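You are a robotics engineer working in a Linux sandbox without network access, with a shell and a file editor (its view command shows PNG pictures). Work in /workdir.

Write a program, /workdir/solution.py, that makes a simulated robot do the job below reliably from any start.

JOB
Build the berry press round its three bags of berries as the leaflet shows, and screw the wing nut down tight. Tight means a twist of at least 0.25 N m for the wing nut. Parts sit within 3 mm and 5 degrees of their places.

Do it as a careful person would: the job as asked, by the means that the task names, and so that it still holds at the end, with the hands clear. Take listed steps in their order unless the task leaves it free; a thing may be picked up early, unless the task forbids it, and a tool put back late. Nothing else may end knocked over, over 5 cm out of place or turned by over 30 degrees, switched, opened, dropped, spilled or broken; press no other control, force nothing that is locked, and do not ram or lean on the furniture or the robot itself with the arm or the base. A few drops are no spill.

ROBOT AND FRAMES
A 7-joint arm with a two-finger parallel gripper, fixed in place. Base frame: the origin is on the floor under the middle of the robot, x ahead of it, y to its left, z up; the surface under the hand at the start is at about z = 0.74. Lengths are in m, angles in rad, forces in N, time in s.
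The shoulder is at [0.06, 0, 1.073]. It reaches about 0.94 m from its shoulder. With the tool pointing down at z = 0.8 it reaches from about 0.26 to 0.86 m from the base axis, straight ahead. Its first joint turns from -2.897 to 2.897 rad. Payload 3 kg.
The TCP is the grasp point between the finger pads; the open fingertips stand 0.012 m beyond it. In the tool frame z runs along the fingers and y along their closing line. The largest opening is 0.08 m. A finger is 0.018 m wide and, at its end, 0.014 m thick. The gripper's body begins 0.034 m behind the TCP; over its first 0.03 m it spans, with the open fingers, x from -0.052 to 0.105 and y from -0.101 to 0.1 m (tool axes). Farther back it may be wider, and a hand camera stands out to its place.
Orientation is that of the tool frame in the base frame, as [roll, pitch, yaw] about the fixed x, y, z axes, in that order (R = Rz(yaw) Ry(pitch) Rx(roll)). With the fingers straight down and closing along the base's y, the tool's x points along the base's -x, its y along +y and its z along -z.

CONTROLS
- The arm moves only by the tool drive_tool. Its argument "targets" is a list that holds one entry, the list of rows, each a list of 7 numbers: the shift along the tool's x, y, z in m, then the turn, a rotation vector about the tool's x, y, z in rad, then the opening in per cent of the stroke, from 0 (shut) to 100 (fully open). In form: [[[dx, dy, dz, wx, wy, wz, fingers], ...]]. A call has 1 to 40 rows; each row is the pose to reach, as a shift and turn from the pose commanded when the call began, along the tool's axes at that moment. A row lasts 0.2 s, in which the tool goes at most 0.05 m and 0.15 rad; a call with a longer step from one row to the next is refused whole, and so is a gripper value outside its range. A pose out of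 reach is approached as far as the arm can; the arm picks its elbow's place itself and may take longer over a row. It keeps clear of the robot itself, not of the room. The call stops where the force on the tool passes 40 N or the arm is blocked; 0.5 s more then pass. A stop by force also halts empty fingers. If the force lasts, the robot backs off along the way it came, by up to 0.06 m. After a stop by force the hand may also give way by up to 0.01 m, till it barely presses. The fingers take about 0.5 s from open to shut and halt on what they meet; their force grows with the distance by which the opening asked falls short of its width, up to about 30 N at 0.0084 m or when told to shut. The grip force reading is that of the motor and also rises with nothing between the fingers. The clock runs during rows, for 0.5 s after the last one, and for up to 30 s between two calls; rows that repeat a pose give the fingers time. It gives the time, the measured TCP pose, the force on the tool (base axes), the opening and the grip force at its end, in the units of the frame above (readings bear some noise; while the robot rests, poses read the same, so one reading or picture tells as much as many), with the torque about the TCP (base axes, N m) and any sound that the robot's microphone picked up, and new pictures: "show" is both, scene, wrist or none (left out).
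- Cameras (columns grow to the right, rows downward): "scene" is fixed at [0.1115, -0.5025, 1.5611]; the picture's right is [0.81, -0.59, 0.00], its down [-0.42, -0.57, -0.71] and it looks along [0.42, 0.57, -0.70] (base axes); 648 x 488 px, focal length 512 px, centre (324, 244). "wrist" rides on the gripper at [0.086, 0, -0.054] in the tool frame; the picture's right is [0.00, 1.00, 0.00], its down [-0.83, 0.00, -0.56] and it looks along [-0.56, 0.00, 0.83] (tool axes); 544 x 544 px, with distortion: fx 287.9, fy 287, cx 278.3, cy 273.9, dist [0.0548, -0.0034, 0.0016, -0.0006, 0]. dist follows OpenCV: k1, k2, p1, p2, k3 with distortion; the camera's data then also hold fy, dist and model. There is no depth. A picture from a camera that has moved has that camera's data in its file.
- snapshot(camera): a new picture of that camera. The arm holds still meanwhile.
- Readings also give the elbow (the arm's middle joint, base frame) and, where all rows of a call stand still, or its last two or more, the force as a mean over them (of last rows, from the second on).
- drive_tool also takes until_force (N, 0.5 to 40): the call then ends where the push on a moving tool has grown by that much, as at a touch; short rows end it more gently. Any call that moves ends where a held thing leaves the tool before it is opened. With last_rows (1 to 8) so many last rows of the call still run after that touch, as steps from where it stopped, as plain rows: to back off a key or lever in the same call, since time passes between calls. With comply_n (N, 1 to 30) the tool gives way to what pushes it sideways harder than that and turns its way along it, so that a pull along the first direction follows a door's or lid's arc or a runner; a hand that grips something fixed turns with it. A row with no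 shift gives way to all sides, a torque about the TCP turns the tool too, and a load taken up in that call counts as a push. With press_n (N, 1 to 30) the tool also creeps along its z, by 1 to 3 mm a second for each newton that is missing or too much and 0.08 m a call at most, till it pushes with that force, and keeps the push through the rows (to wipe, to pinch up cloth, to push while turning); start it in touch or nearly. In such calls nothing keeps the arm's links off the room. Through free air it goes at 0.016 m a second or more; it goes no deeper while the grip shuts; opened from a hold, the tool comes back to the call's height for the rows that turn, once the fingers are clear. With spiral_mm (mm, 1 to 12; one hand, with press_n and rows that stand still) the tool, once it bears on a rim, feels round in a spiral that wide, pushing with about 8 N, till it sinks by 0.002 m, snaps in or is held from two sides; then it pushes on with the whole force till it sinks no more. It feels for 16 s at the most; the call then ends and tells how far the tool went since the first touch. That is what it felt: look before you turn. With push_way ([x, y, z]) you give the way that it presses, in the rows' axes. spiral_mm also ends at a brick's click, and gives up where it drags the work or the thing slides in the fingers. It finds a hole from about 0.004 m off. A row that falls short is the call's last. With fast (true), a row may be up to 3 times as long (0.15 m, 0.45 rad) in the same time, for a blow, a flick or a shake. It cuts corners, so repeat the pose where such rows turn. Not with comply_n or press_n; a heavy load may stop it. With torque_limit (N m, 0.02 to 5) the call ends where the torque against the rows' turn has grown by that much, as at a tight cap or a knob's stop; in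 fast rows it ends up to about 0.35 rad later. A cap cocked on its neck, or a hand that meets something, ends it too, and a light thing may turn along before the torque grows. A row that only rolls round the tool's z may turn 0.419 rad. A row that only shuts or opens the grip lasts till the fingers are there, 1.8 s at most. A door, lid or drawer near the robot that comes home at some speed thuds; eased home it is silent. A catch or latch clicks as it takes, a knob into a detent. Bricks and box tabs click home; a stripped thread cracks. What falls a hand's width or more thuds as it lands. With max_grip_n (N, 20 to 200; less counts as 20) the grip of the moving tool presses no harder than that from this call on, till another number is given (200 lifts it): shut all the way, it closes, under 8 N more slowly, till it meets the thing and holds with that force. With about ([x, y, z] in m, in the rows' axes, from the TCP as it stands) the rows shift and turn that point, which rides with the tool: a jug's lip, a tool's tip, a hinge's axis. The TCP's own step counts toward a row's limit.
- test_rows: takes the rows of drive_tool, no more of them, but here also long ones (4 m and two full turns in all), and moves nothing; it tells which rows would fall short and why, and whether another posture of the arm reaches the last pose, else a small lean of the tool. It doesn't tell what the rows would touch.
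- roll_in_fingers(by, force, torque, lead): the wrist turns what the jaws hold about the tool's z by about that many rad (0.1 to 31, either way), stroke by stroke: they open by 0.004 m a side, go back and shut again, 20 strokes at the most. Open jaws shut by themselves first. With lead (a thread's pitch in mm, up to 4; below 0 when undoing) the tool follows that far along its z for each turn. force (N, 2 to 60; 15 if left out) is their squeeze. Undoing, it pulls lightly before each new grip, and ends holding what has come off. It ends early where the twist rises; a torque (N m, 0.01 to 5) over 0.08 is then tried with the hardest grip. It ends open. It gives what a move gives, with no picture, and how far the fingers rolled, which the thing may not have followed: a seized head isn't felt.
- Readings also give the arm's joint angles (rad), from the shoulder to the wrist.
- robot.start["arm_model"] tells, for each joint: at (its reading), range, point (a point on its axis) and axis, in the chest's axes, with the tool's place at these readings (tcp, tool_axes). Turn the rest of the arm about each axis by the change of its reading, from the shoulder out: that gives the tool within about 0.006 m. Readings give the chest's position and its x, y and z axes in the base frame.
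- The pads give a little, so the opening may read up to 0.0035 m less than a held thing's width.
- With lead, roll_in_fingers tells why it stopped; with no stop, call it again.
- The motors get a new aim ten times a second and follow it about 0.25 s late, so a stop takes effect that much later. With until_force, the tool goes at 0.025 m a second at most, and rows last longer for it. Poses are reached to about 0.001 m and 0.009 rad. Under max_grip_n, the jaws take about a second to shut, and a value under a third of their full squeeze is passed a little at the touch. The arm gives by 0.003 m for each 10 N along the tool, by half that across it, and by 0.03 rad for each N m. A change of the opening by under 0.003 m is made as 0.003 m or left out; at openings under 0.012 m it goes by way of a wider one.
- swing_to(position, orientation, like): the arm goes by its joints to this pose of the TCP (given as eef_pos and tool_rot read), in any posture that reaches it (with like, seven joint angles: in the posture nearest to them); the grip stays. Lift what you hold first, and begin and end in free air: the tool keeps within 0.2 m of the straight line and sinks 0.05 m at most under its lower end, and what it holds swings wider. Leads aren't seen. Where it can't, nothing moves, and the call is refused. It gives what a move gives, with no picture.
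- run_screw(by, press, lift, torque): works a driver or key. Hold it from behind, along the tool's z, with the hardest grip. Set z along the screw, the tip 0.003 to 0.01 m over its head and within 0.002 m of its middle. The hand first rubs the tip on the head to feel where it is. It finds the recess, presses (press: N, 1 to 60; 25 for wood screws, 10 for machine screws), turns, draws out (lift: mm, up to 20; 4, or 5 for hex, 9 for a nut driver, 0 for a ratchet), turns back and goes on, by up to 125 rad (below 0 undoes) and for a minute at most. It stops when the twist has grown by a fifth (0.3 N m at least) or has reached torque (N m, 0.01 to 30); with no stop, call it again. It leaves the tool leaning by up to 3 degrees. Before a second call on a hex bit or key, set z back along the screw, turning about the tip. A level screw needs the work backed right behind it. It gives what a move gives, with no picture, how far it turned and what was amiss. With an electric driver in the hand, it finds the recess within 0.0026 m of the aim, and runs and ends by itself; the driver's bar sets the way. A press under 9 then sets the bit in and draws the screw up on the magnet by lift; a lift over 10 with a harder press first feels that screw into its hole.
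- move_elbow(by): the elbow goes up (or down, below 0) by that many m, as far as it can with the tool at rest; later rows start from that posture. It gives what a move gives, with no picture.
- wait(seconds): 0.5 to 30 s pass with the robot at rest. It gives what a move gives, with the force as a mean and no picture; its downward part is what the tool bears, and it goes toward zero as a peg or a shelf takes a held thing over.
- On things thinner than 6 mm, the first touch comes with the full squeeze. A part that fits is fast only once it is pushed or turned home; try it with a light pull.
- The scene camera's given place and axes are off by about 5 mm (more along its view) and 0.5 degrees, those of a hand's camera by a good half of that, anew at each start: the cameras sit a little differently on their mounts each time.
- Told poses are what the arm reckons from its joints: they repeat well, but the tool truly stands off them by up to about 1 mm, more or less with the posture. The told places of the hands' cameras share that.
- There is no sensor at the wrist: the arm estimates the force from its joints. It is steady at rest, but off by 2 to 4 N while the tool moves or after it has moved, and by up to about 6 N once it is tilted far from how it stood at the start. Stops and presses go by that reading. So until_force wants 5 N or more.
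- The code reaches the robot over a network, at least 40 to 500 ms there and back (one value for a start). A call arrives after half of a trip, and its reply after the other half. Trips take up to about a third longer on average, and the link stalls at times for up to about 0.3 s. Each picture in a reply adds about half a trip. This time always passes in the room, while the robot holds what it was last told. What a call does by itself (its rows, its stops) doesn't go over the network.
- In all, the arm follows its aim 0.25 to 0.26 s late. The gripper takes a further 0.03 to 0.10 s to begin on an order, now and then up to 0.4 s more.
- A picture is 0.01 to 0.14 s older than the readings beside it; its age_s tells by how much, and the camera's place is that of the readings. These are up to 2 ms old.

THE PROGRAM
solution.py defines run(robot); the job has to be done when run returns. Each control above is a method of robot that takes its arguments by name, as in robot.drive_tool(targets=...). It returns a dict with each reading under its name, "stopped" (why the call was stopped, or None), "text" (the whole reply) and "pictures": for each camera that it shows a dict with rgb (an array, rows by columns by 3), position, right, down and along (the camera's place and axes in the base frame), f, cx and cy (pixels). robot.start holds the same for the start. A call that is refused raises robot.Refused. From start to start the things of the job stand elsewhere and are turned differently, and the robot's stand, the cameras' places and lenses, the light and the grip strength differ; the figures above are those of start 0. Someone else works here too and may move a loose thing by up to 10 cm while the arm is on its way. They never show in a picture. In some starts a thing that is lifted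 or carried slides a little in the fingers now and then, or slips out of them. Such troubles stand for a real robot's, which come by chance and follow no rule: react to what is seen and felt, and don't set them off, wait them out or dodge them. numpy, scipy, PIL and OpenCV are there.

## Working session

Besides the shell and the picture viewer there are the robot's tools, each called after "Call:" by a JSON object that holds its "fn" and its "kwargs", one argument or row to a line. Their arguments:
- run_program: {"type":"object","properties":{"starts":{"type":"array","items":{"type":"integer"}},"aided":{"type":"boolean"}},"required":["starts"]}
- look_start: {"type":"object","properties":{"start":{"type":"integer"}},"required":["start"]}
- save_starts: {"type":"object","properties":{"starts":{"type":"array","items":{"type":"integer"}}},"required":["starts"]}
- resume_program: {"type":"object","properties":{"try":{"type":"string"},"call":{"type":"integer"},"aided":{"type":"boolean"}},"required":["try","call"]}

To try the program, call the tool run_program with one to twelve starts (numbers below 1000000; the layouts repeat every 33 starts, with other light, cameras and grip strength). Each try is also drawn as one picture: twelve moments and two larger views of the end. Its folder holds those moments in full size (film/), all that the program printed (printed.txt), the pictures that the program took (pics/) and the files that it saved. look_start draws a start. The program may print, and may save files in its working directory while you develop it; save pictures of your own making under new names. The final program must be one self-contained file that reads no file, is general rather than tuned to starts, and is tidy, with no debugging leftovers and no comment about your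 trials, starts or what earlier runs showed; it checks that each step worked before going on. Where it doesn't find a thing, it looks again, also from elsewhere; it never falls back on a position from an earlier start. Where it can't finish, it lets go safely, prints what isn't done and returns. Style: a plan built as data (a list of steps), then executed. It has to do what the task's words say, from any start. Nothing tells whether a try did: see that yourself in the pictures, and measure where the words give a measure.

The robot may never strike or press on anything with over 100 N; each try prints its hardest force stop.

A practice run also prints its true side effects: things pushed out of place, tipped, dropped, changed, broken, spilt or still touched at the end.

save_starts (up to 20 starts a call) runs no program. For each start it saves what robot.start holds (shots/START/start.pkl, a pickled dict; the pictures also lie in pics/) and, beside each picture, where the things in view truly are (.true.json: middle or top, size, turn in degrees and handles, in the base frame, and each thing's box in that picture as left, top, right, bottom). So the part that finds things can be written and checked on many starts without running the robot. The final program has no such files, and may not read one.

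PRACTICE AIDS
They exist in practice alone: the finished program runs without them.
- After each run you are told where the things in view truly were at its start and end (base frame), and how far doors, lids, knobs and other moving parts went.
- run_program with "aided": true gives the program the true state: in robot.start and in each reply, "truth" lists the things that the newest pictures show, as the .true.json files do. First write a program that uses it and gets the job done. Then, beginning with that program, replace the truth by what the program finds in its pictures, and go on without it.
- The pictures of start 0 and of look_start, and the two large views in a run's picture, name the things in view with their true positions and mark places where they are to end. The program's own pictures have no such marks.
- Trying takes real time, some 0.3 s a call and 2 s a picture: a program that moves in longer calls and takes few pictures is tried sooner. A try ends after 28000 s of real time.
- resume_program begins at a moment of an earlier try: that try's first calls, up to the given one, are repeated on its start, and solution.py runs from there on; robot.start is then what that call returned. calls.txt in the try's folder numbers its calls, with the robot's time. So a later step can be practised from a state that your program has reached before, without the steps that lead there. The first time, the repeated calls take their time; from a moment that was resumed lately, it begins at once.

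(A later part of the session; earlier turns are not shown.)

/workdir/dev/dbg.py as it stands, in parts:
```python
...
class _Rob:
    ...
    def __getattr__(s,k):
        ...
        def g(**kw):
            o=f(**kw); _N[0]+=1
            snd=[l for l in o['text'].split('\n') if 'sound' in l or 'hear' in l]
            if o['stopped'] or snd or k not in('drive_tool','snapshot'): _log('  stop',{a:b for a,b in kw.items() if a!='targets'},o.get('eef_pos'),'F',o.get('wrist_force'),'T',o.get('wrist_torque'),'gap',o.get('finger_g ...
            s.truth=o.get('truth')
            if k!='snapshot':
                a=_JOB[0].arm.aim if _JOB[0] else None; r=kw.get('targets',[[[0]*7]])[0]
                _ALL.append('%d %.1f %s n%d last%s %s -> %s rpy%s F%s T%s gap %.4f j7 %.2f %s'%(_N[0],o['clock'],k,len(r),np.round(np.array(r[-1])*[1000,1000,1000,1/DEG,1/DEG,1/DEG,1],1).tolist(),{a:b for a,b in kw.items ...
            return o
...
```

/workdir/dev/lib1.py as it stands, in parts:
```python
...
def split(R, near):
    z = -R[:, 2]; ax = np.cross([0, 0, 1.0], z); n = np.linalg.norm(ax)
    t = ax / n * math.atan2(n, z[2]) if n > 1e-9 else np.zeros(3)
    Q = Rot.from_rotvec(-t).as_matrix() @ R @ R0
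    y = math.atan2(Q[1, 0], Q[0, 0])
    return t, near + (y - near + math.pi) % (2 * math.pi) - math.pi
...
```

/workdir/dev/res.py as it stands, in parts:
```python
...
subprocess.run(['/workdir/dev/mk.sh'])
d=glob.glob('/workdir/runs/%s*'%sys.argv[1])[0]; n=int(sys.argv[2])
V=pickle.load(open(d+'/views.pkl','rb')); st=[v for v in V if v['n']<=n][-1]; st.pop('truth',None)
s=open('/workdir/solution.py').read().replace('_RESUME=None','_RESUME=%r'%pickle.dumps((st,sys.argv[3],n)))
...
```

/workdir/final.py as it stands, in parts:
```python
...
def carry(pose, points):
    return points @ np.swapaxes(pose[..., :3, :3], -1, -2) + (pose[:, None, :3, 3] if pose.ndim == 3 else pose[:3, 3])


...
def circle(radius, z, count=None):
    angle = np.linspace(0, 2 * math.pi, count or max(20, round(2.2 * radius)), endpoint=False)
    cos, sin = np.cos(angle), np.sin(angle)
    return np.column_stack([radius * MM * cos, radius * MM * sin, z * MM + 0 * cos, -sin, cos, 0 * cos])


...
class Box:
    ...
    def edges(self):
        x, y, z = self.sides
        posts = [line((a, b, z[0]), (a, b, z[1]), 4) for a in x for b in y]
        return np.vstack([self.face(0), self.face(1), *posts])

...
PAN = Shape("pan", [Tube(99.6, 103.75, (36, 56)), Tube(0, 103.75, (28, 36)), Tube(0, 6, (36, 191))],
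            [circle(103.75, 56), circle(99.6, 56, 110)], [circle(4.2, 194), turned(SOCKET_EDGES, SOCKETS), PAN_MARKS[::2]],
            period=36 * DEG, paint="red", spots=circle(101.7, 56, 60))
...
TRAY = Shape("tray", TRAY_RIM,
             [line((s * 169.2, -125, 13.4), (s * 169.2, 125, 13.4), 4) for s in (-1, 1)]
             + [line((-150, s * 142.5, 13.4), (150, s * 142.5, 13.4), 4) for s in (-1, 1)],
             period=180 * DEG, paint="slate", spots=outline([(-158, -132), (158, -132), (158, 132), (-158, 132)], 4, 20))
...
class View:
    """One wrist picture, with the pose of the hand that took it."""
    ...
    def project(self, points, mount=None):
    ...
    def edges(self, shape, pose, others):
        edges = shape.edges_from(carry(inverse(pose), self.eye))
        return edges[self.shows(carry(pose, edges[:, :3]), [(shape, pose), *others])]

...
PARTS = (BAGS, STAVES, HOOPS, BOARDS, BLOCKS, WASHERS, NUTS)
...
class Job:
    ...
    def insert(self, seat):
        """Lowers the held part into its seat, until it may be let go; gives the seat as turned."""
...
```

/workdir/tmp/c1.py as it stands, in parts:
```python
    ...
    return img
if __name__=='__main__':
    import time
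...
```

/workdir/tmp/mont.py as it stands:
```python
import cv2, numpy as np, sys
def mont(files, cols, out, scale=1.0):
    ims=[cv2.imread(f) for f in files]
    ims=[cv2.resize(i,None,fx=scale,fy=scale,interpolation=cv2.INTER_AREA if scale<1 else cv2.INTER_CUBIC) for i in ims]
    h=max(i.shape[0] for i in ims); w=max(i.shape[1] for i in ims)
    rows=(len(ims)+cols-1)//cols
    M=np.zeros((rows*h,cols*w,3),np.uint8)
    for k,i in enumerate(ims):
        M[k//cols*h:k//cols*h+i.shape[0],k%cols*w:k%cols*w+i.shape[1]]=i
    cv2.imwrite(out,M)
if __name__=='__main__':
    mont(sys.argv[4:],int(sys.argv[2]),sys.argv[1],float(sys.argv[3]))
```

```bash
cd /workdir; ls runs/019_start0 runs/019_start0/pics | head -20; cut -c1-230 runs/019_start0/all.txt | sed 's/drive_tool//; s/, /,/g' | sed -n 1,105p
```

```text
runs/019_start0:
all.txt
calls.txt
film
film.png
log.txt
pics
printed.txt
solution.py
views.pkl

runs/019_start0/pics:
376_wrist.json
376_wrist.png
378_wrist.json
378_wrist.png
380_wrist.json
380_wrist.png
382_wrist.json
382_wrist.png
333 575.4 wait n1 last[0.0,0.0,0.0,0.0,0.0,0.0,0.0] {'seconds': 0.5} -> [616.8,90.6,966.2] rpy[-0.5,0.2,145.1] F[-0.1,0.5,-2.7] T[-0.22,-0.03,0.08] gap 0.0304 j7 -2.36 
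335 577.3  n6 last[0.1,-0.3,-12.4,0.1,0.1,-0.1,0.0] {} -> [617.0,90.7,978.6] rpy[-0.5,0.2,145.1] F[1.4,0.1,-0.9] T[-0.09,0.1,-0.06] gap 0.0304 j7 -2.36 
337 579.1  n4 last[-0.2,-0.1,12.0,-0.1,-0.0,-0.0,0.0] {} -> [617.0,90.7,966.6] rpy[-0.5,0.2,145.1] F[2.2,1.8,-3.2] T[-0.32,0.31,-0.02] gap 0.0304 j7 -2.36 
339 580.8  n4 last[-0.3,-0.5,-0.0,0.0,0.0,0.0,0.0] {} -> [617.7,91.6,966.9] rpy[-0.5,0.2,145.1] F[0.8,-1.1,-1.9] T[-0.03,0.06,-0.14] gap 0.0304 j7 -2.36 
340 582.2  n4 last[-0.3,0.6,0.0,0.0,0.0,0.0,0.0] {} -> [616.1,91.2,966.6] rpy[-0.5,0.2,145.1] F[-0.3,-0.2,-1.8] T[-0.06,-0.02,0.03] gap 0.0304 j7 -2.36 
341 583.6  n4 last[0.8,-0.6,-0.0,0.0,0.0,0.0,0.0] {} -> [617.6,91.6,966.8] rpy[-0.5,0.2,145.1] F[0.6,-0.2,-4.6] T[-0.05,0.05,-0.09] gap 0.0304 j7 -2.36 
342 585.7  n11 last[0.1,-0.2,27.4,0.0,0.0,-0.0,0.0] {'until_force': 9.0} -> [617.2,91.2,952.7] rpy[-0.2,0.2,145.2] F[0.6,-0.8,0.7] T[0.02,0.1,0.01] gap 0.0304 j7 -2.37 stopped in row 8: the force on the too
343 588.5  n11 last[0.0,0.0,0.0,0.0,0.0,180.0,0.0] {'press_n': 5,'torque_limit': 0.55} -> [616.7,91.7,951.8] rpy[0.1,-0.3,-34.9] F[-5.4,-0.1,3.2] T[0.09,-0.24,0.02] gap 0.0304 j7 0.72 
344 590.5  n2 last[0.0,0.0,0.0,0.0,0.0,0.0,56.0] {} -> [616.7,91.7,951.8] rpy[-0.0,-0.3,-35.2] F[-0.5,0.5,0.7] T[-0.11,-0.09,0.03] gap 0.0444 j7 0.72 
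345 591.7  n3 last[-0.4,-0.4,-28.0,-0.1,-0.3,0.3,56.0] {} -> [617.4,90.7,977.7] rpy[0.1,0.2,-35.1] F[0.4,0.9,-0.6] T[-0.05,-0.02,-0.1] gap 0.0444 j7 0.74 
346 593.9  n8 last[0.0,0.0,0.0,-0.0,0.0,-180.0,56.0] {} -> [618.4,90.6,978.2] rpy[-0.4,-0.3,145.3] F[1.5,0.2,-1.0] T[-0.07,0.17,-0.1] gap 0.0444 j7 -2.37 
347 597.1  n12 last[0.0,0.0,28.0,-0.0,-0.0,0.0,56.0] {'until_force': 12} -> [618.0,90.6,949.9] rpy[-0.4,-0.2,144.9] F[1.0,-0.4,-0.5] T[-0.09,0.18,-0.05] gap 0.0444 j7 -2.35 
348 598.3  n2 last[0.0,0.0,0.0,0.0,0.0,0.0,0.0] {} -> [618.1,90.7,950.0] rpy[-0.4,-0.2,144.9] F[1.0,-0.3,-0.6] T[-0.1,0.19,-0.04] gap 0.0304 j7 -2.35 
349 601.1  n11 last[0.0,0.0,0.0,0.0,0.0,180.0,0.0] {'press_n': 5,'torque_limit': 0.55} -> [615.8,92.4,949.1] rpy[0.1,-0.2,-34.8] F[-6.1,1.6,3.9] T[0.28,-0.09,-0.14] gap 0.0304 j7 0.72 
350 602.7  n2 last[0.0,0.0,0.0,0.0,0.0,0.0,56.0] {} -> [615.7,92.4,949.1] rpy[0.1,-0.1,-34.9] F[1.7,-0.5,-0.5] T[0.11,0.09,-0.11] gap 0.0444 j7 0.72 
351 603.9  n3 last[-1.6,-0.4,-28.0,-0.1,-0.2,0.1,56.0] {} -> [618.8,89.5,974.7] rpy[0.1,0.4,-34.9] F[1.6,0.0,-1.0] T[-0.01,0.19,-0.14] gap 0.0444 j7 0.73 
352 606.0  n8 last[0.0,0.0,0.0,-0.0,0.0,-180.0,56.0] {} -> [618.5,90.0,974.4] rpy[-0.1,-0.3,145.3] F[0.1,0.2,-0.5] T[-0.02,-0.06,-0.11] gap 0.0444 j7 -2.37 
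353 609.1  n12 last[0.0,0.0,28.0,-0.0,-0.0,-0.0,56.0] {'until_force': 12} -> [619.0,89.9,946.3] rpy[-0.1,-0.2,144.8] F[0.4,1.4,1.0] T[-0.3,-0.02,0.0] gap 0.0444 j7 -2.36 
354 610.2  n2 last[0.0,0.0,0.0,0.0,0.0,0.0,0.0] {} -> [619.0,90.0,946.5] rpy[-0.0,-0.2,144.7] F[0.4,1.9,0.3] T[-0.28,-0.03,0.01] gap 0.0304 j7 -2.36 
355 613.0  n11 last[0.0,0.0,0.0,0.0,-0.0,180.0,0.0] {'press_n': 5,'torque_limit': 0.55} -> [615.3,92.1,945.9] rpy[-0.0,-0.2,-34.9] F[-13.1,4.5,7.4] T[0.34,-0.01,-0.12] gap 0.0304 j7 0.72 
356 614.6  n2 last[0.0,0.0,0.0,0.0,0.0,0.0,56.0] {} -> [615.5,92.4,945.6] rpy[-0.0,-0.1,-35.1] F[-0.5,-0.4,1.3] T[-0.2,0.05,-0.1] gap 0.0444 j7 0.72 
357 615.8  n3 last[-1.8,0.2,-27.7,0.0,-0.2,0.2,56.0] {} -> [620.8,88.6,972.5] rpy[-0.0,0.5,-35.1] F[1.4,-0.5,-1.6] T[-0.05,0.2,-0.28] gap 0.0444 j7 0.73 
358 618.0  n8 last[0.0,0.0,0.0,-0.0,0.0,-180.0,56.0] {} -> [620.1,88.6,972.5] rpy[-0.1,-0.7,145.0] F[0.2,-0.8,-1.0] T[0.02,0.13,-0.07] gap 0.0444 j7 -2.36 
359 621.0  n12 last[0.0,0.0,28.0,-0.0,-0.0,0.0,56.0] {'until_force': 12} -> [620.6,88.8,944.5] rpy[-0.1,-0.7,144.5] F[1.9,0.6,-1.4] T[-0.13,0.13,-0.01] gap 0.0444 j7 -2.35 
360 622.2  n2 last[0.0,0.0,0.0,0.0,0.0,0.0,0.0] {} -> [620.6,88.8,944.7] rpy[-0.1,-0.7,144.5] F[1.8,0.4,-1.4] T[-0.12,0.12,-0.01] gap 0.0304 j7 -2.35 
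361 625.0  n11 last[0.0,0.0,0.0,0.0,0.0,180.0,0.0] {'press_n': 5,'torque_limit': 0.55} -> [615.3,88.9,944.2] rpy[0.3,0.1,-35.1] F[-14.9,0.8,3.7] T[-0.08,0.04,-0.06] gap 0.0304 j7 0.72 
362 627.0  n2 last[0.0,0.0,0.0,0.0,0.0,0.0,56.0] {} -> [614.1,89.1,943.6] rpy[0.1,0.2,-35.2] F[-0.6,-0.5,-1.7] T[0.04,-0.1,-0.05] gap 0.0444 j7 0.72 
363 628.2  n3 last[-0.1,2.6,-27.4,-0.3,0.1,0.1,56.0] {} -> [621.9,90.4,971.5] rpy[0.1,0.2,-35.1] F[1.1,0.6,0.9] T[-0.14,0.09,-0.2] gap 0.0444 j7 0.73 
364 630.4  n8 last[0.0,0.0,0.0,-0.0,0.0,-180.0,56.0] {} -> [621.5,90.8,971.2] rpy[0.2,-0.5,145.3] F[-1.0,-1.0,-1.0] T[-0.01,-0.06,-0.03] gap 0.0444 j7 -2.37 
365 633.4  n12 last[-0.1,-0.0,28.0,0.0,-0.0,0.0,56.0] {'until_force': 12} -> [622.4,90.9,943.2] rpy[0.2,-0.4,144.8] F[-0.4,-0.3,-0.7] T[-0.07,-0.08,0.01] gap 0.0444 j7 -2.35 
366 634.6  n2 last[0.0,0.0,0.0,0.0,0.0,0.0,0.0] {} -> [621.0,87.1,942.4] rpy[-0.2,-0.3,144.6] F[-4.3,-8.3,0.1] T[-0.05,0.14,-0.01] gap 0.0304 j7 -2.35 
367 637.4  n11 last[0.0,0.0,0.0,0.0,-0.0,180.0,0.0] {'press_n': 5,'torque_limit': 0.55} -> [617.1,89.7,941.6] rpy[0.1,0.2,-35.3] F[-18.2,-2.6,5.7] T[-0.29,-0.01,-0.09] gap 0.0304 j7 0.72 
368 639.2  n2 last[0.0,0.0,0.0,0.0,0.0,0.0,56.0] {} -> [616.6,89.7,941.3] rpy[-0.0,0.4,-35.3] F[0.0,-0.6,-1.5] T[0.03,0.0,-0.1] gap 0.0444 j7 0.72 
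369 640.4  n3 last[0.8,1.0,-27.7,-0.1,0.2,-0.0,56.0] {} -> [621.8,92.2,968.4] rpy[-0.0,0.4,-35.3] F[0.9,-0.8,-2.9] T[0.02,0.0,-0.17] gap 0.0444 j7 0.74 
370 642.6  n8 last[0.0,0.0,0.0,0.0,-0.0,-180.0,56.0] {} -> [622.4,91.6,969.3] rpy[0.5,-0.2,145.0] F[-0.1,0.8,0.1] T[-0.11,0.1,-0.09] gap 0.0444 j7 -2.37 
371 644.1  n12 last[-0.2,0.0,28.0,-0.0,-0.0,-0.0,56.0] {'until_force': 12} -> [622.1,91.8,969.2] rpy[0.6,-0.3,144.8] F[-1.2,0.1,0.1] T[-0.12,-0.02,-0.04] gap 0.0444 j7 -2.36 stopped in row 5: the force on t
372 645.3  n2 last[0.0,0.0,0.0,0.0,0.0,0.0,0.0] {} -> [622.2,91.8,968.3] rpy[0.3,-0.3,144.8] F[0.6,1.2,-0.6] T[-0.31,0.04,0.05] gap 0.0000 j7 -2.36 
373 648.1  n11 last[0.0,0.0,0.0,-0.0,0.0,180.0,0.0] {'press_n': 5,'torque_limit': 0.55} -> [622.5,90.8,962.4] rpy[-0.2,0.1,-35.8] F[1.9,-0.7,1.5] T[-0.19,-0.07,-0.15] gap 0.0000 j7 0.74 
374 649.9  n2 last[0.0,0.0,0.0,0.0,0.0,0.0,56.0] {} -> [622.3,90.8,962.5] rpy[-0.1,0.1,-35.9] F[-0.6,1.2,-0.8] T[-0.09,-0.11,-0.16] gap 0.0451 j7 0.75 
375 651.1  n3 last[4.6,-2.9,-28.1,0.2,0.1,0.1,56.0] {} -> [615.7,92.4,988.5] rpy[-0.1,0.1,-35.4] F[0.4,-1.6,-2.4] T[0.08,-0.02,-0.25] gap 0.0451 j7 0.76 
376 653.2  n8 last[0.0,0.0,0.0,-0.0,0.0,-180.0,56.0] {} -> [616.7,92.7,988.8] rpy[-0.3,-0.2,144.9] F[0.8,-0.4,-0.9] T[-0.03,0.07,-0.16] gap 0.0451 j7 -2.35 
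377 656.2  n12 last[0.0,0.0,28.0,-0.0,-0.0,-0.0,56.0] {'until_force': 12} -> [616.2,92.3,960.4] rpy[-0.3,-0.1,144.5] F[1.7,-1.1,0.4] T[-0.04,0.16,0.04] gap 0.0451 j7 -2.35 
378 657.9  n2 last[0.0,0.0,0.0,0.0,0.0,0.0,0.0] {} -> [615.9,90.2,960.2] rpy[0.0,-0.1,144.2] F[-1.8,-5.8,-0.2] T[-0.08,-0.04,-0.01] gap 0.0301 j7 -2.35 
379 660.7  n11 last[0.0,0.0,0.0,0.0,-0.0,180.0,0.0] {'press_n': 5,'torque_limit': 0.55} -> [620.7,86.9,959.2] rpy[-0.1,0.8,-35.8] F[9.5,-9.9,5.4] T[-0.28,-0.12,-0.07] gap 0.0301 j7 0.75 
380 662.3  n2 last[0.0,0.0,0.0,0.0,0.0,0.0,56.0] {} -> [620.8,86.9,959.1] rpy[-0.1,0.8,-35.7] F[-1.3,0.1,0.3] T[-0.12,-0.06,-0.09] gap 0.0451 j7 0.74 
381 663.5  n3 last[5.1,1.3,-28.0,0.1,0.8,-0.1,56.0] {} -> [612.9,96.8,982.8] rpy[0.4,-0.6,-35.4] F[1.1,0.0,-2.4] T[-0.19,-0.02,-0.25] gap 0.0451 j7 0.76 
382 665.7  n8 last[0.0,0.0,0.0,-0.0,-0.0,-180.0,56.0] {} -> [613.0,96.0,982.4] rpy[-0.2,0.9,145.3] F[1.3,1.2,0.0] T[-0.2,0.09,-0.2] gap 0.0451 j7 -2.37 
383 668.7  n12 last[0.3,-0.2,28.0,0.0,0.0,0.0,56.0] {'until_force': 12} -> [613.0,96.8,954.8] rpy[-0.2,1.0,144.7] F[1.2,-0.3,-1.5] T[-0.06,0.0,-0.08] gap 0.0451 j7 -2.36 
384 669.9  n2 last[0.0,0.0,0.0,0.0,0.0,0.0,0.0] {} -> [611.2,93.5,954.0] rpy[-0.3,0.9,144.3] F[-4.5,-4.7,0.1] T[-0.07,-0.03,-0.07] gap 0.0301 j7 -2.35 
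385 672.6  n11 last[0.0,0.0,0.0,0.0,-0.0,180.0,0.0] {'press_n': 5,'torque_limit': 0.55} -> [617.6,89.7,955.0] rpy[0.1,-0.2,-35.6] F[11.2,-14.4,5.3] T[-0.23,0.05,-0.05] gap 0.0304 j7 0.74 
386 675.7  n2 last[0.0,0.0,0.0,0.0,0.0,0.0,56.0] {} -> [622.3,84.4,951.8] rpy[0.1,0.2,-36.2] F[-0.5,-0.4,-2.4] T[-0.19,0.02,-0.02] gap 0.0451 j7 0.74 
387 676.9  n3 last[8.2,2.2,-28.0,-0.1,0.2,-0.0,56.0] {} -> [608.3,102.9,979.2] rpy[0.1,-0.8,-35.2] F[-1.3,-0.7,-0.4] T[-0.05,-0.19,-0.1] gap 0.0451 j7 0.76 
388 679.1  n8 last[0.0,0.0,0.0,-0.0,-0.0,-180.0,56.0] {} -> [608.2,103.2,979.6] rpy[-0.1,0.9,145.0] F[2.1,-0.4,-0.5] T[-0.02,0.19,-0.23] gap 0.0451 j7 -2.35 
389 682.1  n12 last[0.4,-0.0,28.0,0.0,0.0,0.0,56.0] {'until_force': 12} -> [607.8,103.2,951.2] rpy[-0.1,0.9,144.5] F[0.5,0.2,-2.1] T[-0.07,-0.02,0.08] gap 0.0451 j7 -2.34 
390 683.2  n2 last[0.0,0.0,0.0,0.0,0.0,0.0,0.0] {} -> [602.2,102.8,951.9] rpy[-0.4,1.2,144.2] F[-17.1,-2.0,4.8] T[-0.05,0.23,-0.37] gap 0.0077 j7 -2.34 
391 687.3  n11 last[0.0,0.0,0.0,0.0,0.0,180.0,0.0] {'press_n': 5,'torque_limit': 0.55} -> [613.2,93.9,960.7] rpy[0.3,0.3,-35.4] F[8.9,-20.1,9.8] T[-0.73,-0.25,0.15] gap 0.0084 j7 0.76 
392 689.7  n2 last[0.0,0.0,0.0,0.0,0.0,0.0,56.0] {} -> [616.1,82.6,957.1] rpy[1.1,0.9,-35.2] F[6.7,-12.3,-5.4] T[-0.1,0.07,0.18] gap 0.0458 j7 0.75 
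393 690.9  n3 last[3.8,6.9,-28.2,-1.1,0.9,-0.0,56.0] {} -> [608.8,110.3,981.9] rpy[-1.0,-1.9,-35.4] F[3.3,1.2,0.1] T[-0.17,0.24,-0.13] gap 0.0448 j7 0.75 
394 693.1  n8 last[0.0,0.0,0.0,-0.0,-0.0,-180.0,56.0] {} -> [609.2,110.5,982.3] rpy[0.9,1.7,144.8] F[0.0,-1.2,0.4] T[-0.05,-0.01,-0.08] gap 0.0448 j7 -2.36 
395 696.1  n12 last[0.9,0.5,28.0,-0.0,0.0,0.0,56.0] {'until_force': 12} -> [609.5,110.3,960.7] rpy[0.6,1.7,144.6] F[-1.5,0.8,11.5] T[-0.5,0.37,0.13] gap 0.0451 j7 -2.35 
396 697.2  n2 last[0.0,0.0,0.0,0.0,0.0,0.0,0.0] {} -> [609.2,110.8,953.8] rpy[1.1,2.1,144.4] F[0.2,-0.2,-0.4] T[-0.1,-0.08,-0.08] gap 0.0000 j7 -2.36 
397 700.0  n11 last[0.0,0.0,0.0,-0.0,0.0,180.0,0.0] {'press_n': 5,'torque_limit': 0.55} -> [610.3,112.1,933.1] rpy[-0.8,-2.0,-35.7] F[2.2,2.9,1.1] T[-0.43,-0.12,0.07] gap 0.0000 j7 0.73 
398 701.9  n2 last[0.0,0.0,0.0,0.0,0.0,0.0,56.0] {} -> [613.9,119.6,939.5] rpy[0.1,-1.6,-35.4] F[12.4,16.3,8.6] T[-0.86,0.62,-0.08] gap 0.0420 j7 0.75 
399 703.2  n4 last[-18.2,-21.5,-28.5,-0.1,-1.6,-0.0,56.0] {} -> [613.1,86.7,956.6] rpy[-1.9,-0.4,-35.0] F[6.5,10.2,-7.8] T[-0.04,0.03,-0.17] gap 0.0434 j7 0.69 
400 705.6  n8 last[0.0,0.0,0.0,0.0,-0.0,-180.0,56.0] {} -> [609.8,79.8,958.1] rpy[0.7,0.5,144.9] F[-5.7,-5.3,-2.5] T[-0.31,-0.01,-0.1] gap 0.0465 j7 -2.40 
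401 708.6  n12 last[0.3,0.4,28.0,-0.0,0.0,0.0,56.0] {'until_force': 12} -> [610.1,77.4,936.7] rpy[0.6,0.4,144.9] F[-0.7,-1.0,0.9] T[-0.06,0.13,-0.14] gap 0.0458 j7 -2.40 stopped in row 12: the force on the 
402 709.8  n2 last[0.0,0.0,0.0,0.0,0.0,0.0,0.0] {} -> [608.3,74.6,936.4] rpy[0.1,0.6,145.0] F[-6.7,-8.1,2.5] T[-0.33,0.15,-0.09] gap 0.0304 j7 -2.40 
403 712.6  n11 last[0.0,0.0,0.0,0.0,0.0,180.0,0.0] {'press_n': 5,'torque_limit': 0.55} -> [606.1,81.6,936.3] rpy[-0.5,0.1,-35.0] F[-15.4,4.8,6.0] T[-0.24,-0.11,-0.18] gap 0.0304 j7 0.70 
404 714.8  n2 last[0.0,0.0,0.0,0.0,0.0,0.0,56.0] {} -> [604.2,84.5,934.4] rpy[-0.0,0.4,-34.5] F[0.0,0.2,-0.3] T[-0.2,-0.11,0.0] gap 0.0444 j7 0.71 
405 716.0  n3 last[-3.5,14.3,-26.0,0.5,0.1,-0.5,56.0] {} -> [621.9,88.2,961.3] rpy[-0.4,-0.4,-34.8] F[0.1,-1.4,-1.1] T[0.07,-0.06,-0.1] gap 0.0444 j7 0.71 
406 718.2  n8 last[0.0,0.0,0.0,0.0,-0.0,-180.0,56.0] {} -> [621.2,91.3,963.9] rpy[0.2,0.3,145.9] F[-3.4,7.8,2.2] T[-0.18,-0.24,-0.26] gap 0.0434 j7 -2.38 
407 719.7  n12 last[0.2,0.2,28.0,-0.0,0.0,0.0,56.0] {'until_force': 12} -> [621.7,91.0,963.8] rpy[-0.3,0.0,145.6] F[-2.1,-1.6,0.3] T[-0.07,-0.17,-0.06] gap 0.0444 j7 -2.36 stopped in row 4: the force on the
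408 720.8  n2 last[0.0,0.0,0.0,0.0,0.0,0.0,0.0] {} -> [621.6,90.8,963.6] rpy[-0.3,0.0,145.6] F[-1.5,-0.6,-1.7] T[0.04,-0.07,-0.06] gap 0.0000 j7 -2.36 
409 723.6  n11 last[0.0,0.0,0.0,-0.0,0.0,180.0,0.0] {'press_n': 5,'torque_limit': 0.55} -> [621.3,88.3,963.6] rpy[0.0,-0.1,-35.1] F[-5.7,-9.1,8.5] T[0.04,0.03,-0.01] gap 0.0000 j7 0.73 
410 725.4  n2 last[0.0,0.0,0.0,0.0,0.0,0.0,56.0] {} -> [622.2,88.6,966.2] rpy[-0.3,0.0,-35.1] F[2.8,-1.7,5.7] T[0.18,-0.03,-0.07] gap 0.0444 j7 0.73 
411 726.5  n3 last[5.3,-0.2,-30.6,-0.0,-0.1,0.0,56.0] {} -> [617.6,93.9,989.7] rpy[0.2,0.0,-34.6] F[-0.2,0.5,-1.4] T[-0.11,-0.12,-0.13] gap 0.0444 j7 0.75 
412 728.7  n8 last[0.0,0.0,0.0,-0.0,-0.0,-180.0,56.0] {} -> [617.7,93.7,990.0] rpy[-0.2,0.0,146.1] F[0.1,-1.3,-0.5] T[-0.08,-0.05,0.03] gap 0.0444 j7 -2.38 
413 731.7  n12 last[0.0,-0.1,28.0,0.0,-0.0,0.0,56.0] {'until_force': 12} -> [617.9,94.2,965.6] rpy[0.1,-0.1,145.7] F[0.4,-0.1,5.6] T[0.04,0.04,0.1] gap 0.0444 j7 -2.37 
414 732.9  n2 last[0.0,0.0,0.0,0.0,0.0,0.0,0.0] {} -> [618.1,94.8,964.7] rpy[0.1,-0.2,145.3] F[-0.8,-0.3,4.1] T[0.11,-0.09,0.03] gap 0.0000 j7 -2.36 
415 735.7  n11 last[0.0,0.0,0.0,-0.0,0.0,180.0,0.0] {'press_n': 5,'torque_limit': 0.55} -> [617.7,94.1,959.8] rpy[-0.1,-0.2,-34.6] F[-1.3,0.8,-0.7] T[-0.13,-0.2,-0.08] gap 0.0000 j7 0.73 
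416 737.1  n2 last[0.0,0.0,0.0,0.0,0.0,0.0,56.0] {} -> [617.8,94.1,959.8] rpy[-0.1,0.2,-34.5] F[-0.4,-0.7,-0.5] T[0.05,-0.04,-0.12] gap 0.0444 j7 0.74 
417 738.3  n3 last[-1.0,-2.8,-28.0,0.1,-0.2,-0.1,56.0] {} -> [616.5,91.0,987.7] rpy[-0.1,0.2,-34.5] F[0.7,-0.1,-1.1] T[-0.15,0.15,-0.15] gap 0.0444 j7 0.74 
418 740.5  n8 last[0.0,0.0,0.0,-0.0,0.0,-180.0,56.0] {} -> [616.8,91.7,987.9] rpy[-0.3,-0.3,146.1] F[-1.9,-1.4,-1.2] T[0.02,-0.24,-0.18] gap 0.0444 j7 -2.37 
419 743.4  n12 last[0.0,0.0,28.0,-0.0,-0.0,0.0,56.0] {'until_force': 12} -> [617.3,90.8,959.9] rpy[-0.3,-0.3,145.6] F[0.2,-0.8,1.5] T[-0.03,-0.03,0.13] gap 0.0444 j7 -2.37 
420 744.6  n2 last[0.0,0.0,0.0,0.0,0.0,0.0,0.0] {} -> [617.2,90.9,960.6] rpy[-0.3,-0.3,145.6] F[-1.0,-0.1,3.1] T[-0.12,-0.05,0.0] gap 0.0000 j7 -2.37 
421 747.4  n11 last[0.0,0.0,0.0,0.0,0.0,180.0,0.0] {'press_n': 5,'torque_limit': 0.55} -> [616.8,89.5,959.1] rpy[0.3,0.2,-34.7] F[-0.6,-3.9,5.4] T[0.13,0.33,-0.03] gap 0.0000 j7 0.73 
422 749.0  n2 last[0.0,0.0,0.0,0.0,0.0,0.0,56.0] {} -> [617.1,93.4,962.0] rpy[0.5,0.2,-34.8] F[3.7,5.5,5.0] T[-0.09,0.3,-0.27] gap 0.0434 j7 0.75 
423 750.2  n3 last[0.7,1.3,-30.9,-0.3,0.2,0.1,56.0] {} -> [617.1,92.4,987.7] rpy[-0.0,0.2,-34.3] F[-1.1,-2.3,-0.9] T[0.2,-0.07,-0.25] gap 0.0444 j7 0.74 
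424 752.5  n8 last[0.0,0.0,0.0,-0.0,0.0,-180.0,56.0] {} -> [617.1,92.8,987.6] rpy[0.2,-0.1,145.9] F[1.1,-0.2,-0.4] T[0.06,0.14,-0.18] gap 0.0444 j7 -2.38 
425 755.5  n12 last[0.0,0.0,28.0,-0.0,-0.0,0.0,56.0] {'until_force': 12} -> [617.4,92.8,962.6] rpy[-0.0,-0.2,145.5] F[-0.8,-0.4,7.6] T[-0.21,0.18,-0.09] gap 0.0444 j7 -2.37 
426 756.6  n2 last[0.0,0.0,0.0,0.0,0.0,0.0,0.0] {} -> [617.4,92.4,959.1] rpy[-0.0,0.1,145.5] F[2.2,0.6,-2.0] T[-0.03,0.17,-0.11] gap 0.0000 j7 -2.37 
427 759.4  n11 last[0.0,0.0,0.0,0.0,0.0,180.0,0.0] {'press_n': 5,'torque_limit': 0.55} -> [617.2,92.2,963.1] rpy[-0.2,0.3,-35.0] F[0.9,-0.4,4.8] T[-0.09,-0.08,-0.16] gap 0.0000 j7 0.74 
428 761.0  n2 last[0.0,0.0,0.0,0.0,0.0,0.0,56.0] {} -> [617.1,92.2,963.1] rpy[-0.2,0.4,-35.0] F[1.1,-0.1,-0.3] T[-0.09,0.05,-0.09] gap 0.0448 j7 0.74 
429 762.2  n3 last[-0.5,-0.9,-28.0,0.2,0.3,-0.0,56.0] {} -> [617.0,91.5,988.7] rpy[0.3,-0.1,-34.5] F[0.5,-0.3,-2.9] T[-0.01,-0.15,-0.19] gap 0.0448 j7 0.74 
430 764.4  n8 last[0.0,0.0,0.0,-0.0,0.0,-180.0,56.0] {} -> [617.0,91.9,988.3] rpy[-0.1,0.0,146.0] F[-1.3,-0.3,-0.3] T[-0.07,-0.09,-0.09] gap 0.0448 j7 -2.38 
431 767.4  n12 last[0.0,0.0,28.0,-0.0,-0.0,0.0,56.0] {'until_force': 12} -> [616.9,91.6,959.9] rpy[-0.1,0.1,145.5] F[0.9,0.1,-0.7] T[-0.07,-0.03,-0.01] gap 0.0448 j7 -2.37 
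432 768.6  n2 last[0.0,0.0,0.0,0.0,0.0,0.0,0.0] {} -> [616.6,91.6,960.1] rpy[-0.1,0.1,145.5] F[-1.0,0.2,-1.3] T[-0.06,-0.16,-0.03] gap 0.0000 j7 -2.37 
433 771.4  n11 last[0.0,0.0,0.0,0.0,-0.0,180.0,0.0] {'press_n': 5,'torque_limit': 0.55} -> [618.0,90.4,958.2] rpy[-0.1,0.2,-34.9] F[4.6,-3.4,6.4] T[-0.05,0.14,-0.04] gap 0.0000 j7 0.73 
434 773.0  n2 last[0.0,0.0,0.0,0.0,0.0,0.0,56.0] {} -> [618.4,94.9,960.8] rpy[-0.2,0.4,-34.9] F[3.1,7.8,4.0] T[-0.21,0.06,-0.11] gap 0.0434 j7 0.74 
435 774.1  n3 last[-1.2,-3.8,-28.0,0.2,0.4,0.0,56.0] {} -> [615.6,87.3,982.2] rpy[0.3,-0.6,-34.3] F[0.0,-0.8,-1.6] T[0.05,0.02,-0.11] gap 0.0448 j7 0.72 
436 776.3  n8 last[0.0,0.0,0.0,-0.0,-0.0,-180.0,56.0] {} -> [615.6,88.0,982.4] rpy[-0.4,0.7,145.9] F[1.4,-0.2,-1.8] T[-0.04,0.25,-0.04] gap 0.0448 j7 -2.39 
437 779.4  n12 last[0.3,-0.2,28.0,0.0,0.0,0.0,56.0] {'until_force': 12} -> [615.8,87.6,961.7] rpy[-0.5,0.7,145.5] F[0.4,2.9,1.0] T[-0.39,0.08,0.02] gap 0.0448 j7 -2.38 stopped in row 12: the force on the to
438 780.6  n2 last[0.0,0.0,0.0,0.0,0.0,0.0,0.0] {} -> [615.7,87.5,961.6] rpy[-0.5,0.7,145.5] F[1.3,2.3,-1.2] T[-0.25,0.05,0.02] gap 0.0000 j7 -2.38 
439 781.8  n3 last[-0.9,0.7,-78.4,0.0,0.0,0.0,0.0] {} -> [615.1,87.3,1039.8] rpy[-0.5,0.7,145.5] F[-0.2,-0.7,-0.6] T[-0.17,0.05,-0.07] gap 0.0000 j7 -2.38 
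```

```bash
cd /workdir && cut -c1-150 runs/016_start0/printed.txt; grep -o "stopped in row[^\"]*" runs/01[1-4]_start0/printed.txt | sort | uniq -c | sort -rn | head -5 | cut -c1-400; python tmp/mont.py tmp/m.png 2 1 runs/016_start0/pics/*wrist.png; ls runs/016_start0/pics runs/015_start0/pics
```

```text
-0.499 T -0.07 gap 0.0406 z 0.9414  []
-0.496 T -0.02 gap 0.0304 z 0.9414  []
undo
-0.484 T 0.10 gap 0.0304 z 0.9413  []
-0.471 T -0.33 gap 0.0304 z 0.9413  []
-0.465 T -0.35 gap 0.0304 z 0.9413  []
-0.450 T -0.68 gap 0.0304 z 0.9413  []
-0.436 T -0.44 gap 0.0304 z 0.9413  []
-0.424 T -0.47 gap 0.0304 z 0.9413  []
-0.405 T -0.03 gap 0.0406 z 0.9413  []
-0.410 T -0.10 gap 0.0308 z 0.9413  []
tighten
-0.550 T 0.10 gap 0.0311 z 0.9414 stopped in row 3: the torque grew by the []
-0.550 T -0.03 gap 0.0399 z 0.9414  []
-0.546 T 0.14 gap 0.0311 z 0.9414  []
-1.351 T 0.02 gap 0.0311 z 0.9418 stopped in row 10: the torque grew by th []
-1.354 T -0.11 gap 0.0403 z 0.9418  []
-1.351 T 0.01 gap 0.0311 z 0.9418  []
-1.438 T 0.01 gap 0.0315 z 0.9419 stopped in row 3: the torque grew by the []
[('berry press pan', [0.601, 0.09, 0.837], -85.0), ('pressing board', [0.617, 0.092, 0.868], -85.0)]
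-1.440 T 0.49 gap 0.0315 z 0.9419  []
-1.449 T 0.90 gap 0.0318 z 0.9419  []
-1.461 T 1.02 gap 0.0318 z 0.9419  []
-1.482 T 1.26 gap 0.0318 z 0.9419  []
-1.497 T 1.33 gap 0.0318 z 0.9419  []
-1.513 T 1.28 gap 0.0318 z 0.9419  []
-1.532 T 1.28 gap 0.0318 z 0.9419  []
-1.552 T 1.53 gap 0.0318 z 0.9419  []
-1.576 T 1.19 gap 0.0318 z 0.9419  []
-1.600 T 1.14 gap 0.0318 z 0.9419  []
[('berry press pan', [0.601, 0.091, 0.837], -87.0), ('pressing board', [0.617, 0.092, 0.868], -87.0)]
      3 runs/012_start0/printed.txt:stopped in row 6: the force on the tool changed by as much a []
      1 runs/014_start0/printed.txt:stopped in row 9: the force on the tool changed by as much a []
      1 runs/013_start0/printed.txt:stopped in row 17: the force on the tool changed by as much  []
      1 runs/013_start0/printed.txt:stopped in row 13: the force on the tool changed by as much  []
      1 runs/013_start0/printed.txt:stopped in row 12: the force on the tool changed by as much  []
runs/015_start0/pics:
501_wrist.json
501_wrist.png
514_wrist.json
514_wrist.png
517_wrist.json
517_wrist.png

runs/016_start0/pics:
512_wrist.json
512_wrist.png
518_wrist.json
518_wrist.png
525_wrist.json
525_wrist.png
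531_wrist.json
531_wrist.png
542_wrist.json
542_wrist.png
```

View /workdir/tmp/m.png

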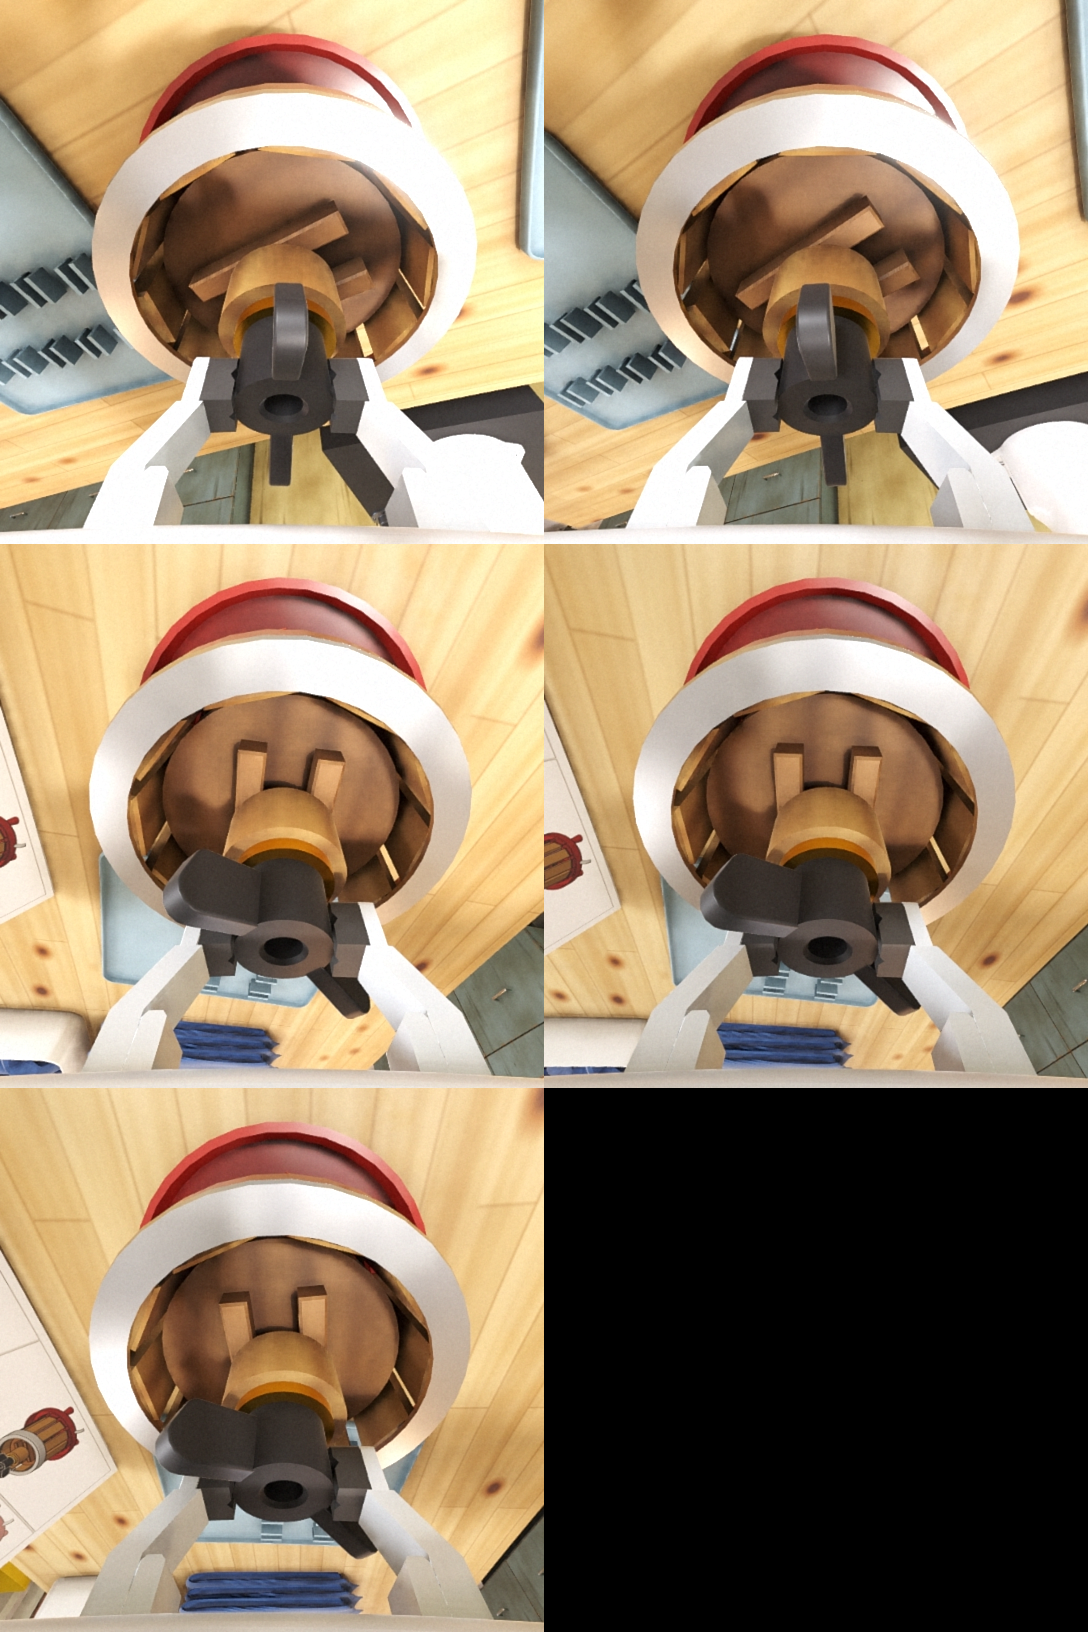

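```bash
cd /workdir && cat > tmp/ov.py <<'E'
# ov.py run out n1 n2 ... : overlays of the job's belief on pictures
import sys,glob,pickle,json
sys.path.insert(0,'/workdir')
exec(open('/workdir/final.py').read())
SH={p.shape.name:p.shape for p in PARTS}
def load(run,n):
    d=glob.glob('/workdir/runs/%s*'%run)[0]
    V=pickle.load(open(d+'/views.pkl','rb')); pics=sorted(glob.glob(d+'/pics/*_wrist.png'),key=lambda f:int(f.split('/')[-1].split('_')[0]))
    off=len(pics)-len(V); i=[v['n'] for v in V].index(n); st=V[i]; f=pics[i+off]
    pic=json.load(open(f[:-3]+'json')); pic['rgb']=cv2.imread(f)[...,::-1].copy()
    return View(pic,st['hand'],st['mount'],st['gap']),st
def things(st):
    T=[]
    if st['pan'] is not None: T=[(PAN,st['pan'])]+[(SH[n],st['pan']@p) for n,p in st['built']]
    return T+[(TRAY,t) for t in st['trays']]+[(SH[n],p) for n,p in st['loose']]+[(SH[n],st['hand']@p) for n,p in st['held']]
def draw(v,T,k=2,col=(0,255,0),im=None,others=None):
    if im is None: im=cv2.resize(v.rgb[...,::-1],None,fx=k,fy=k,interpolation=cv2.INTER_CUBIC)
    for i,(s,p) in enumerate(T):
        e=v.edges(s,p,T[:i]+T[i+1:] if others is None else others)
        for u in v.project(carry(p,e[:,:3])): cv2.circle(im,tuple(np.round((u+.5)*k-.5).astype(int)),1,col,-1)
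    return im
def sheet(ims,out,cols=2,scale=1.0):
    while len(ims)%cols: ims.append(ims[0]*0)
    im=np.vstack([np.hstack(ims[i:i+cols]) for i in range(0,len(ims),cols)])
    cv2.imwrite(out,cv2.resize(im,None,fx=scale,fy=scale,interpolation=cv2.INTER_AREA))
if __name__=='__main__':
    ims=[]
    for n in sys.argv[3:]:
        raw=n.endswith('r'); v,st=load(sys.argv[1],int(n.rstrip('r'))); im=draw(v,[] if raw else things(st)); cv2.putText(im,n,(10,40),0,1.3,(255,0,0),3); ims.append(im)
    sheet(ims,sys.argv[2],2 if len(ims)<5 else 3,0.7 if len(ims)<5 else 0.5)
E
python tmp/ov.py 018 tmp/m.png 225 227 227r 146
```

```text
(no output)
```

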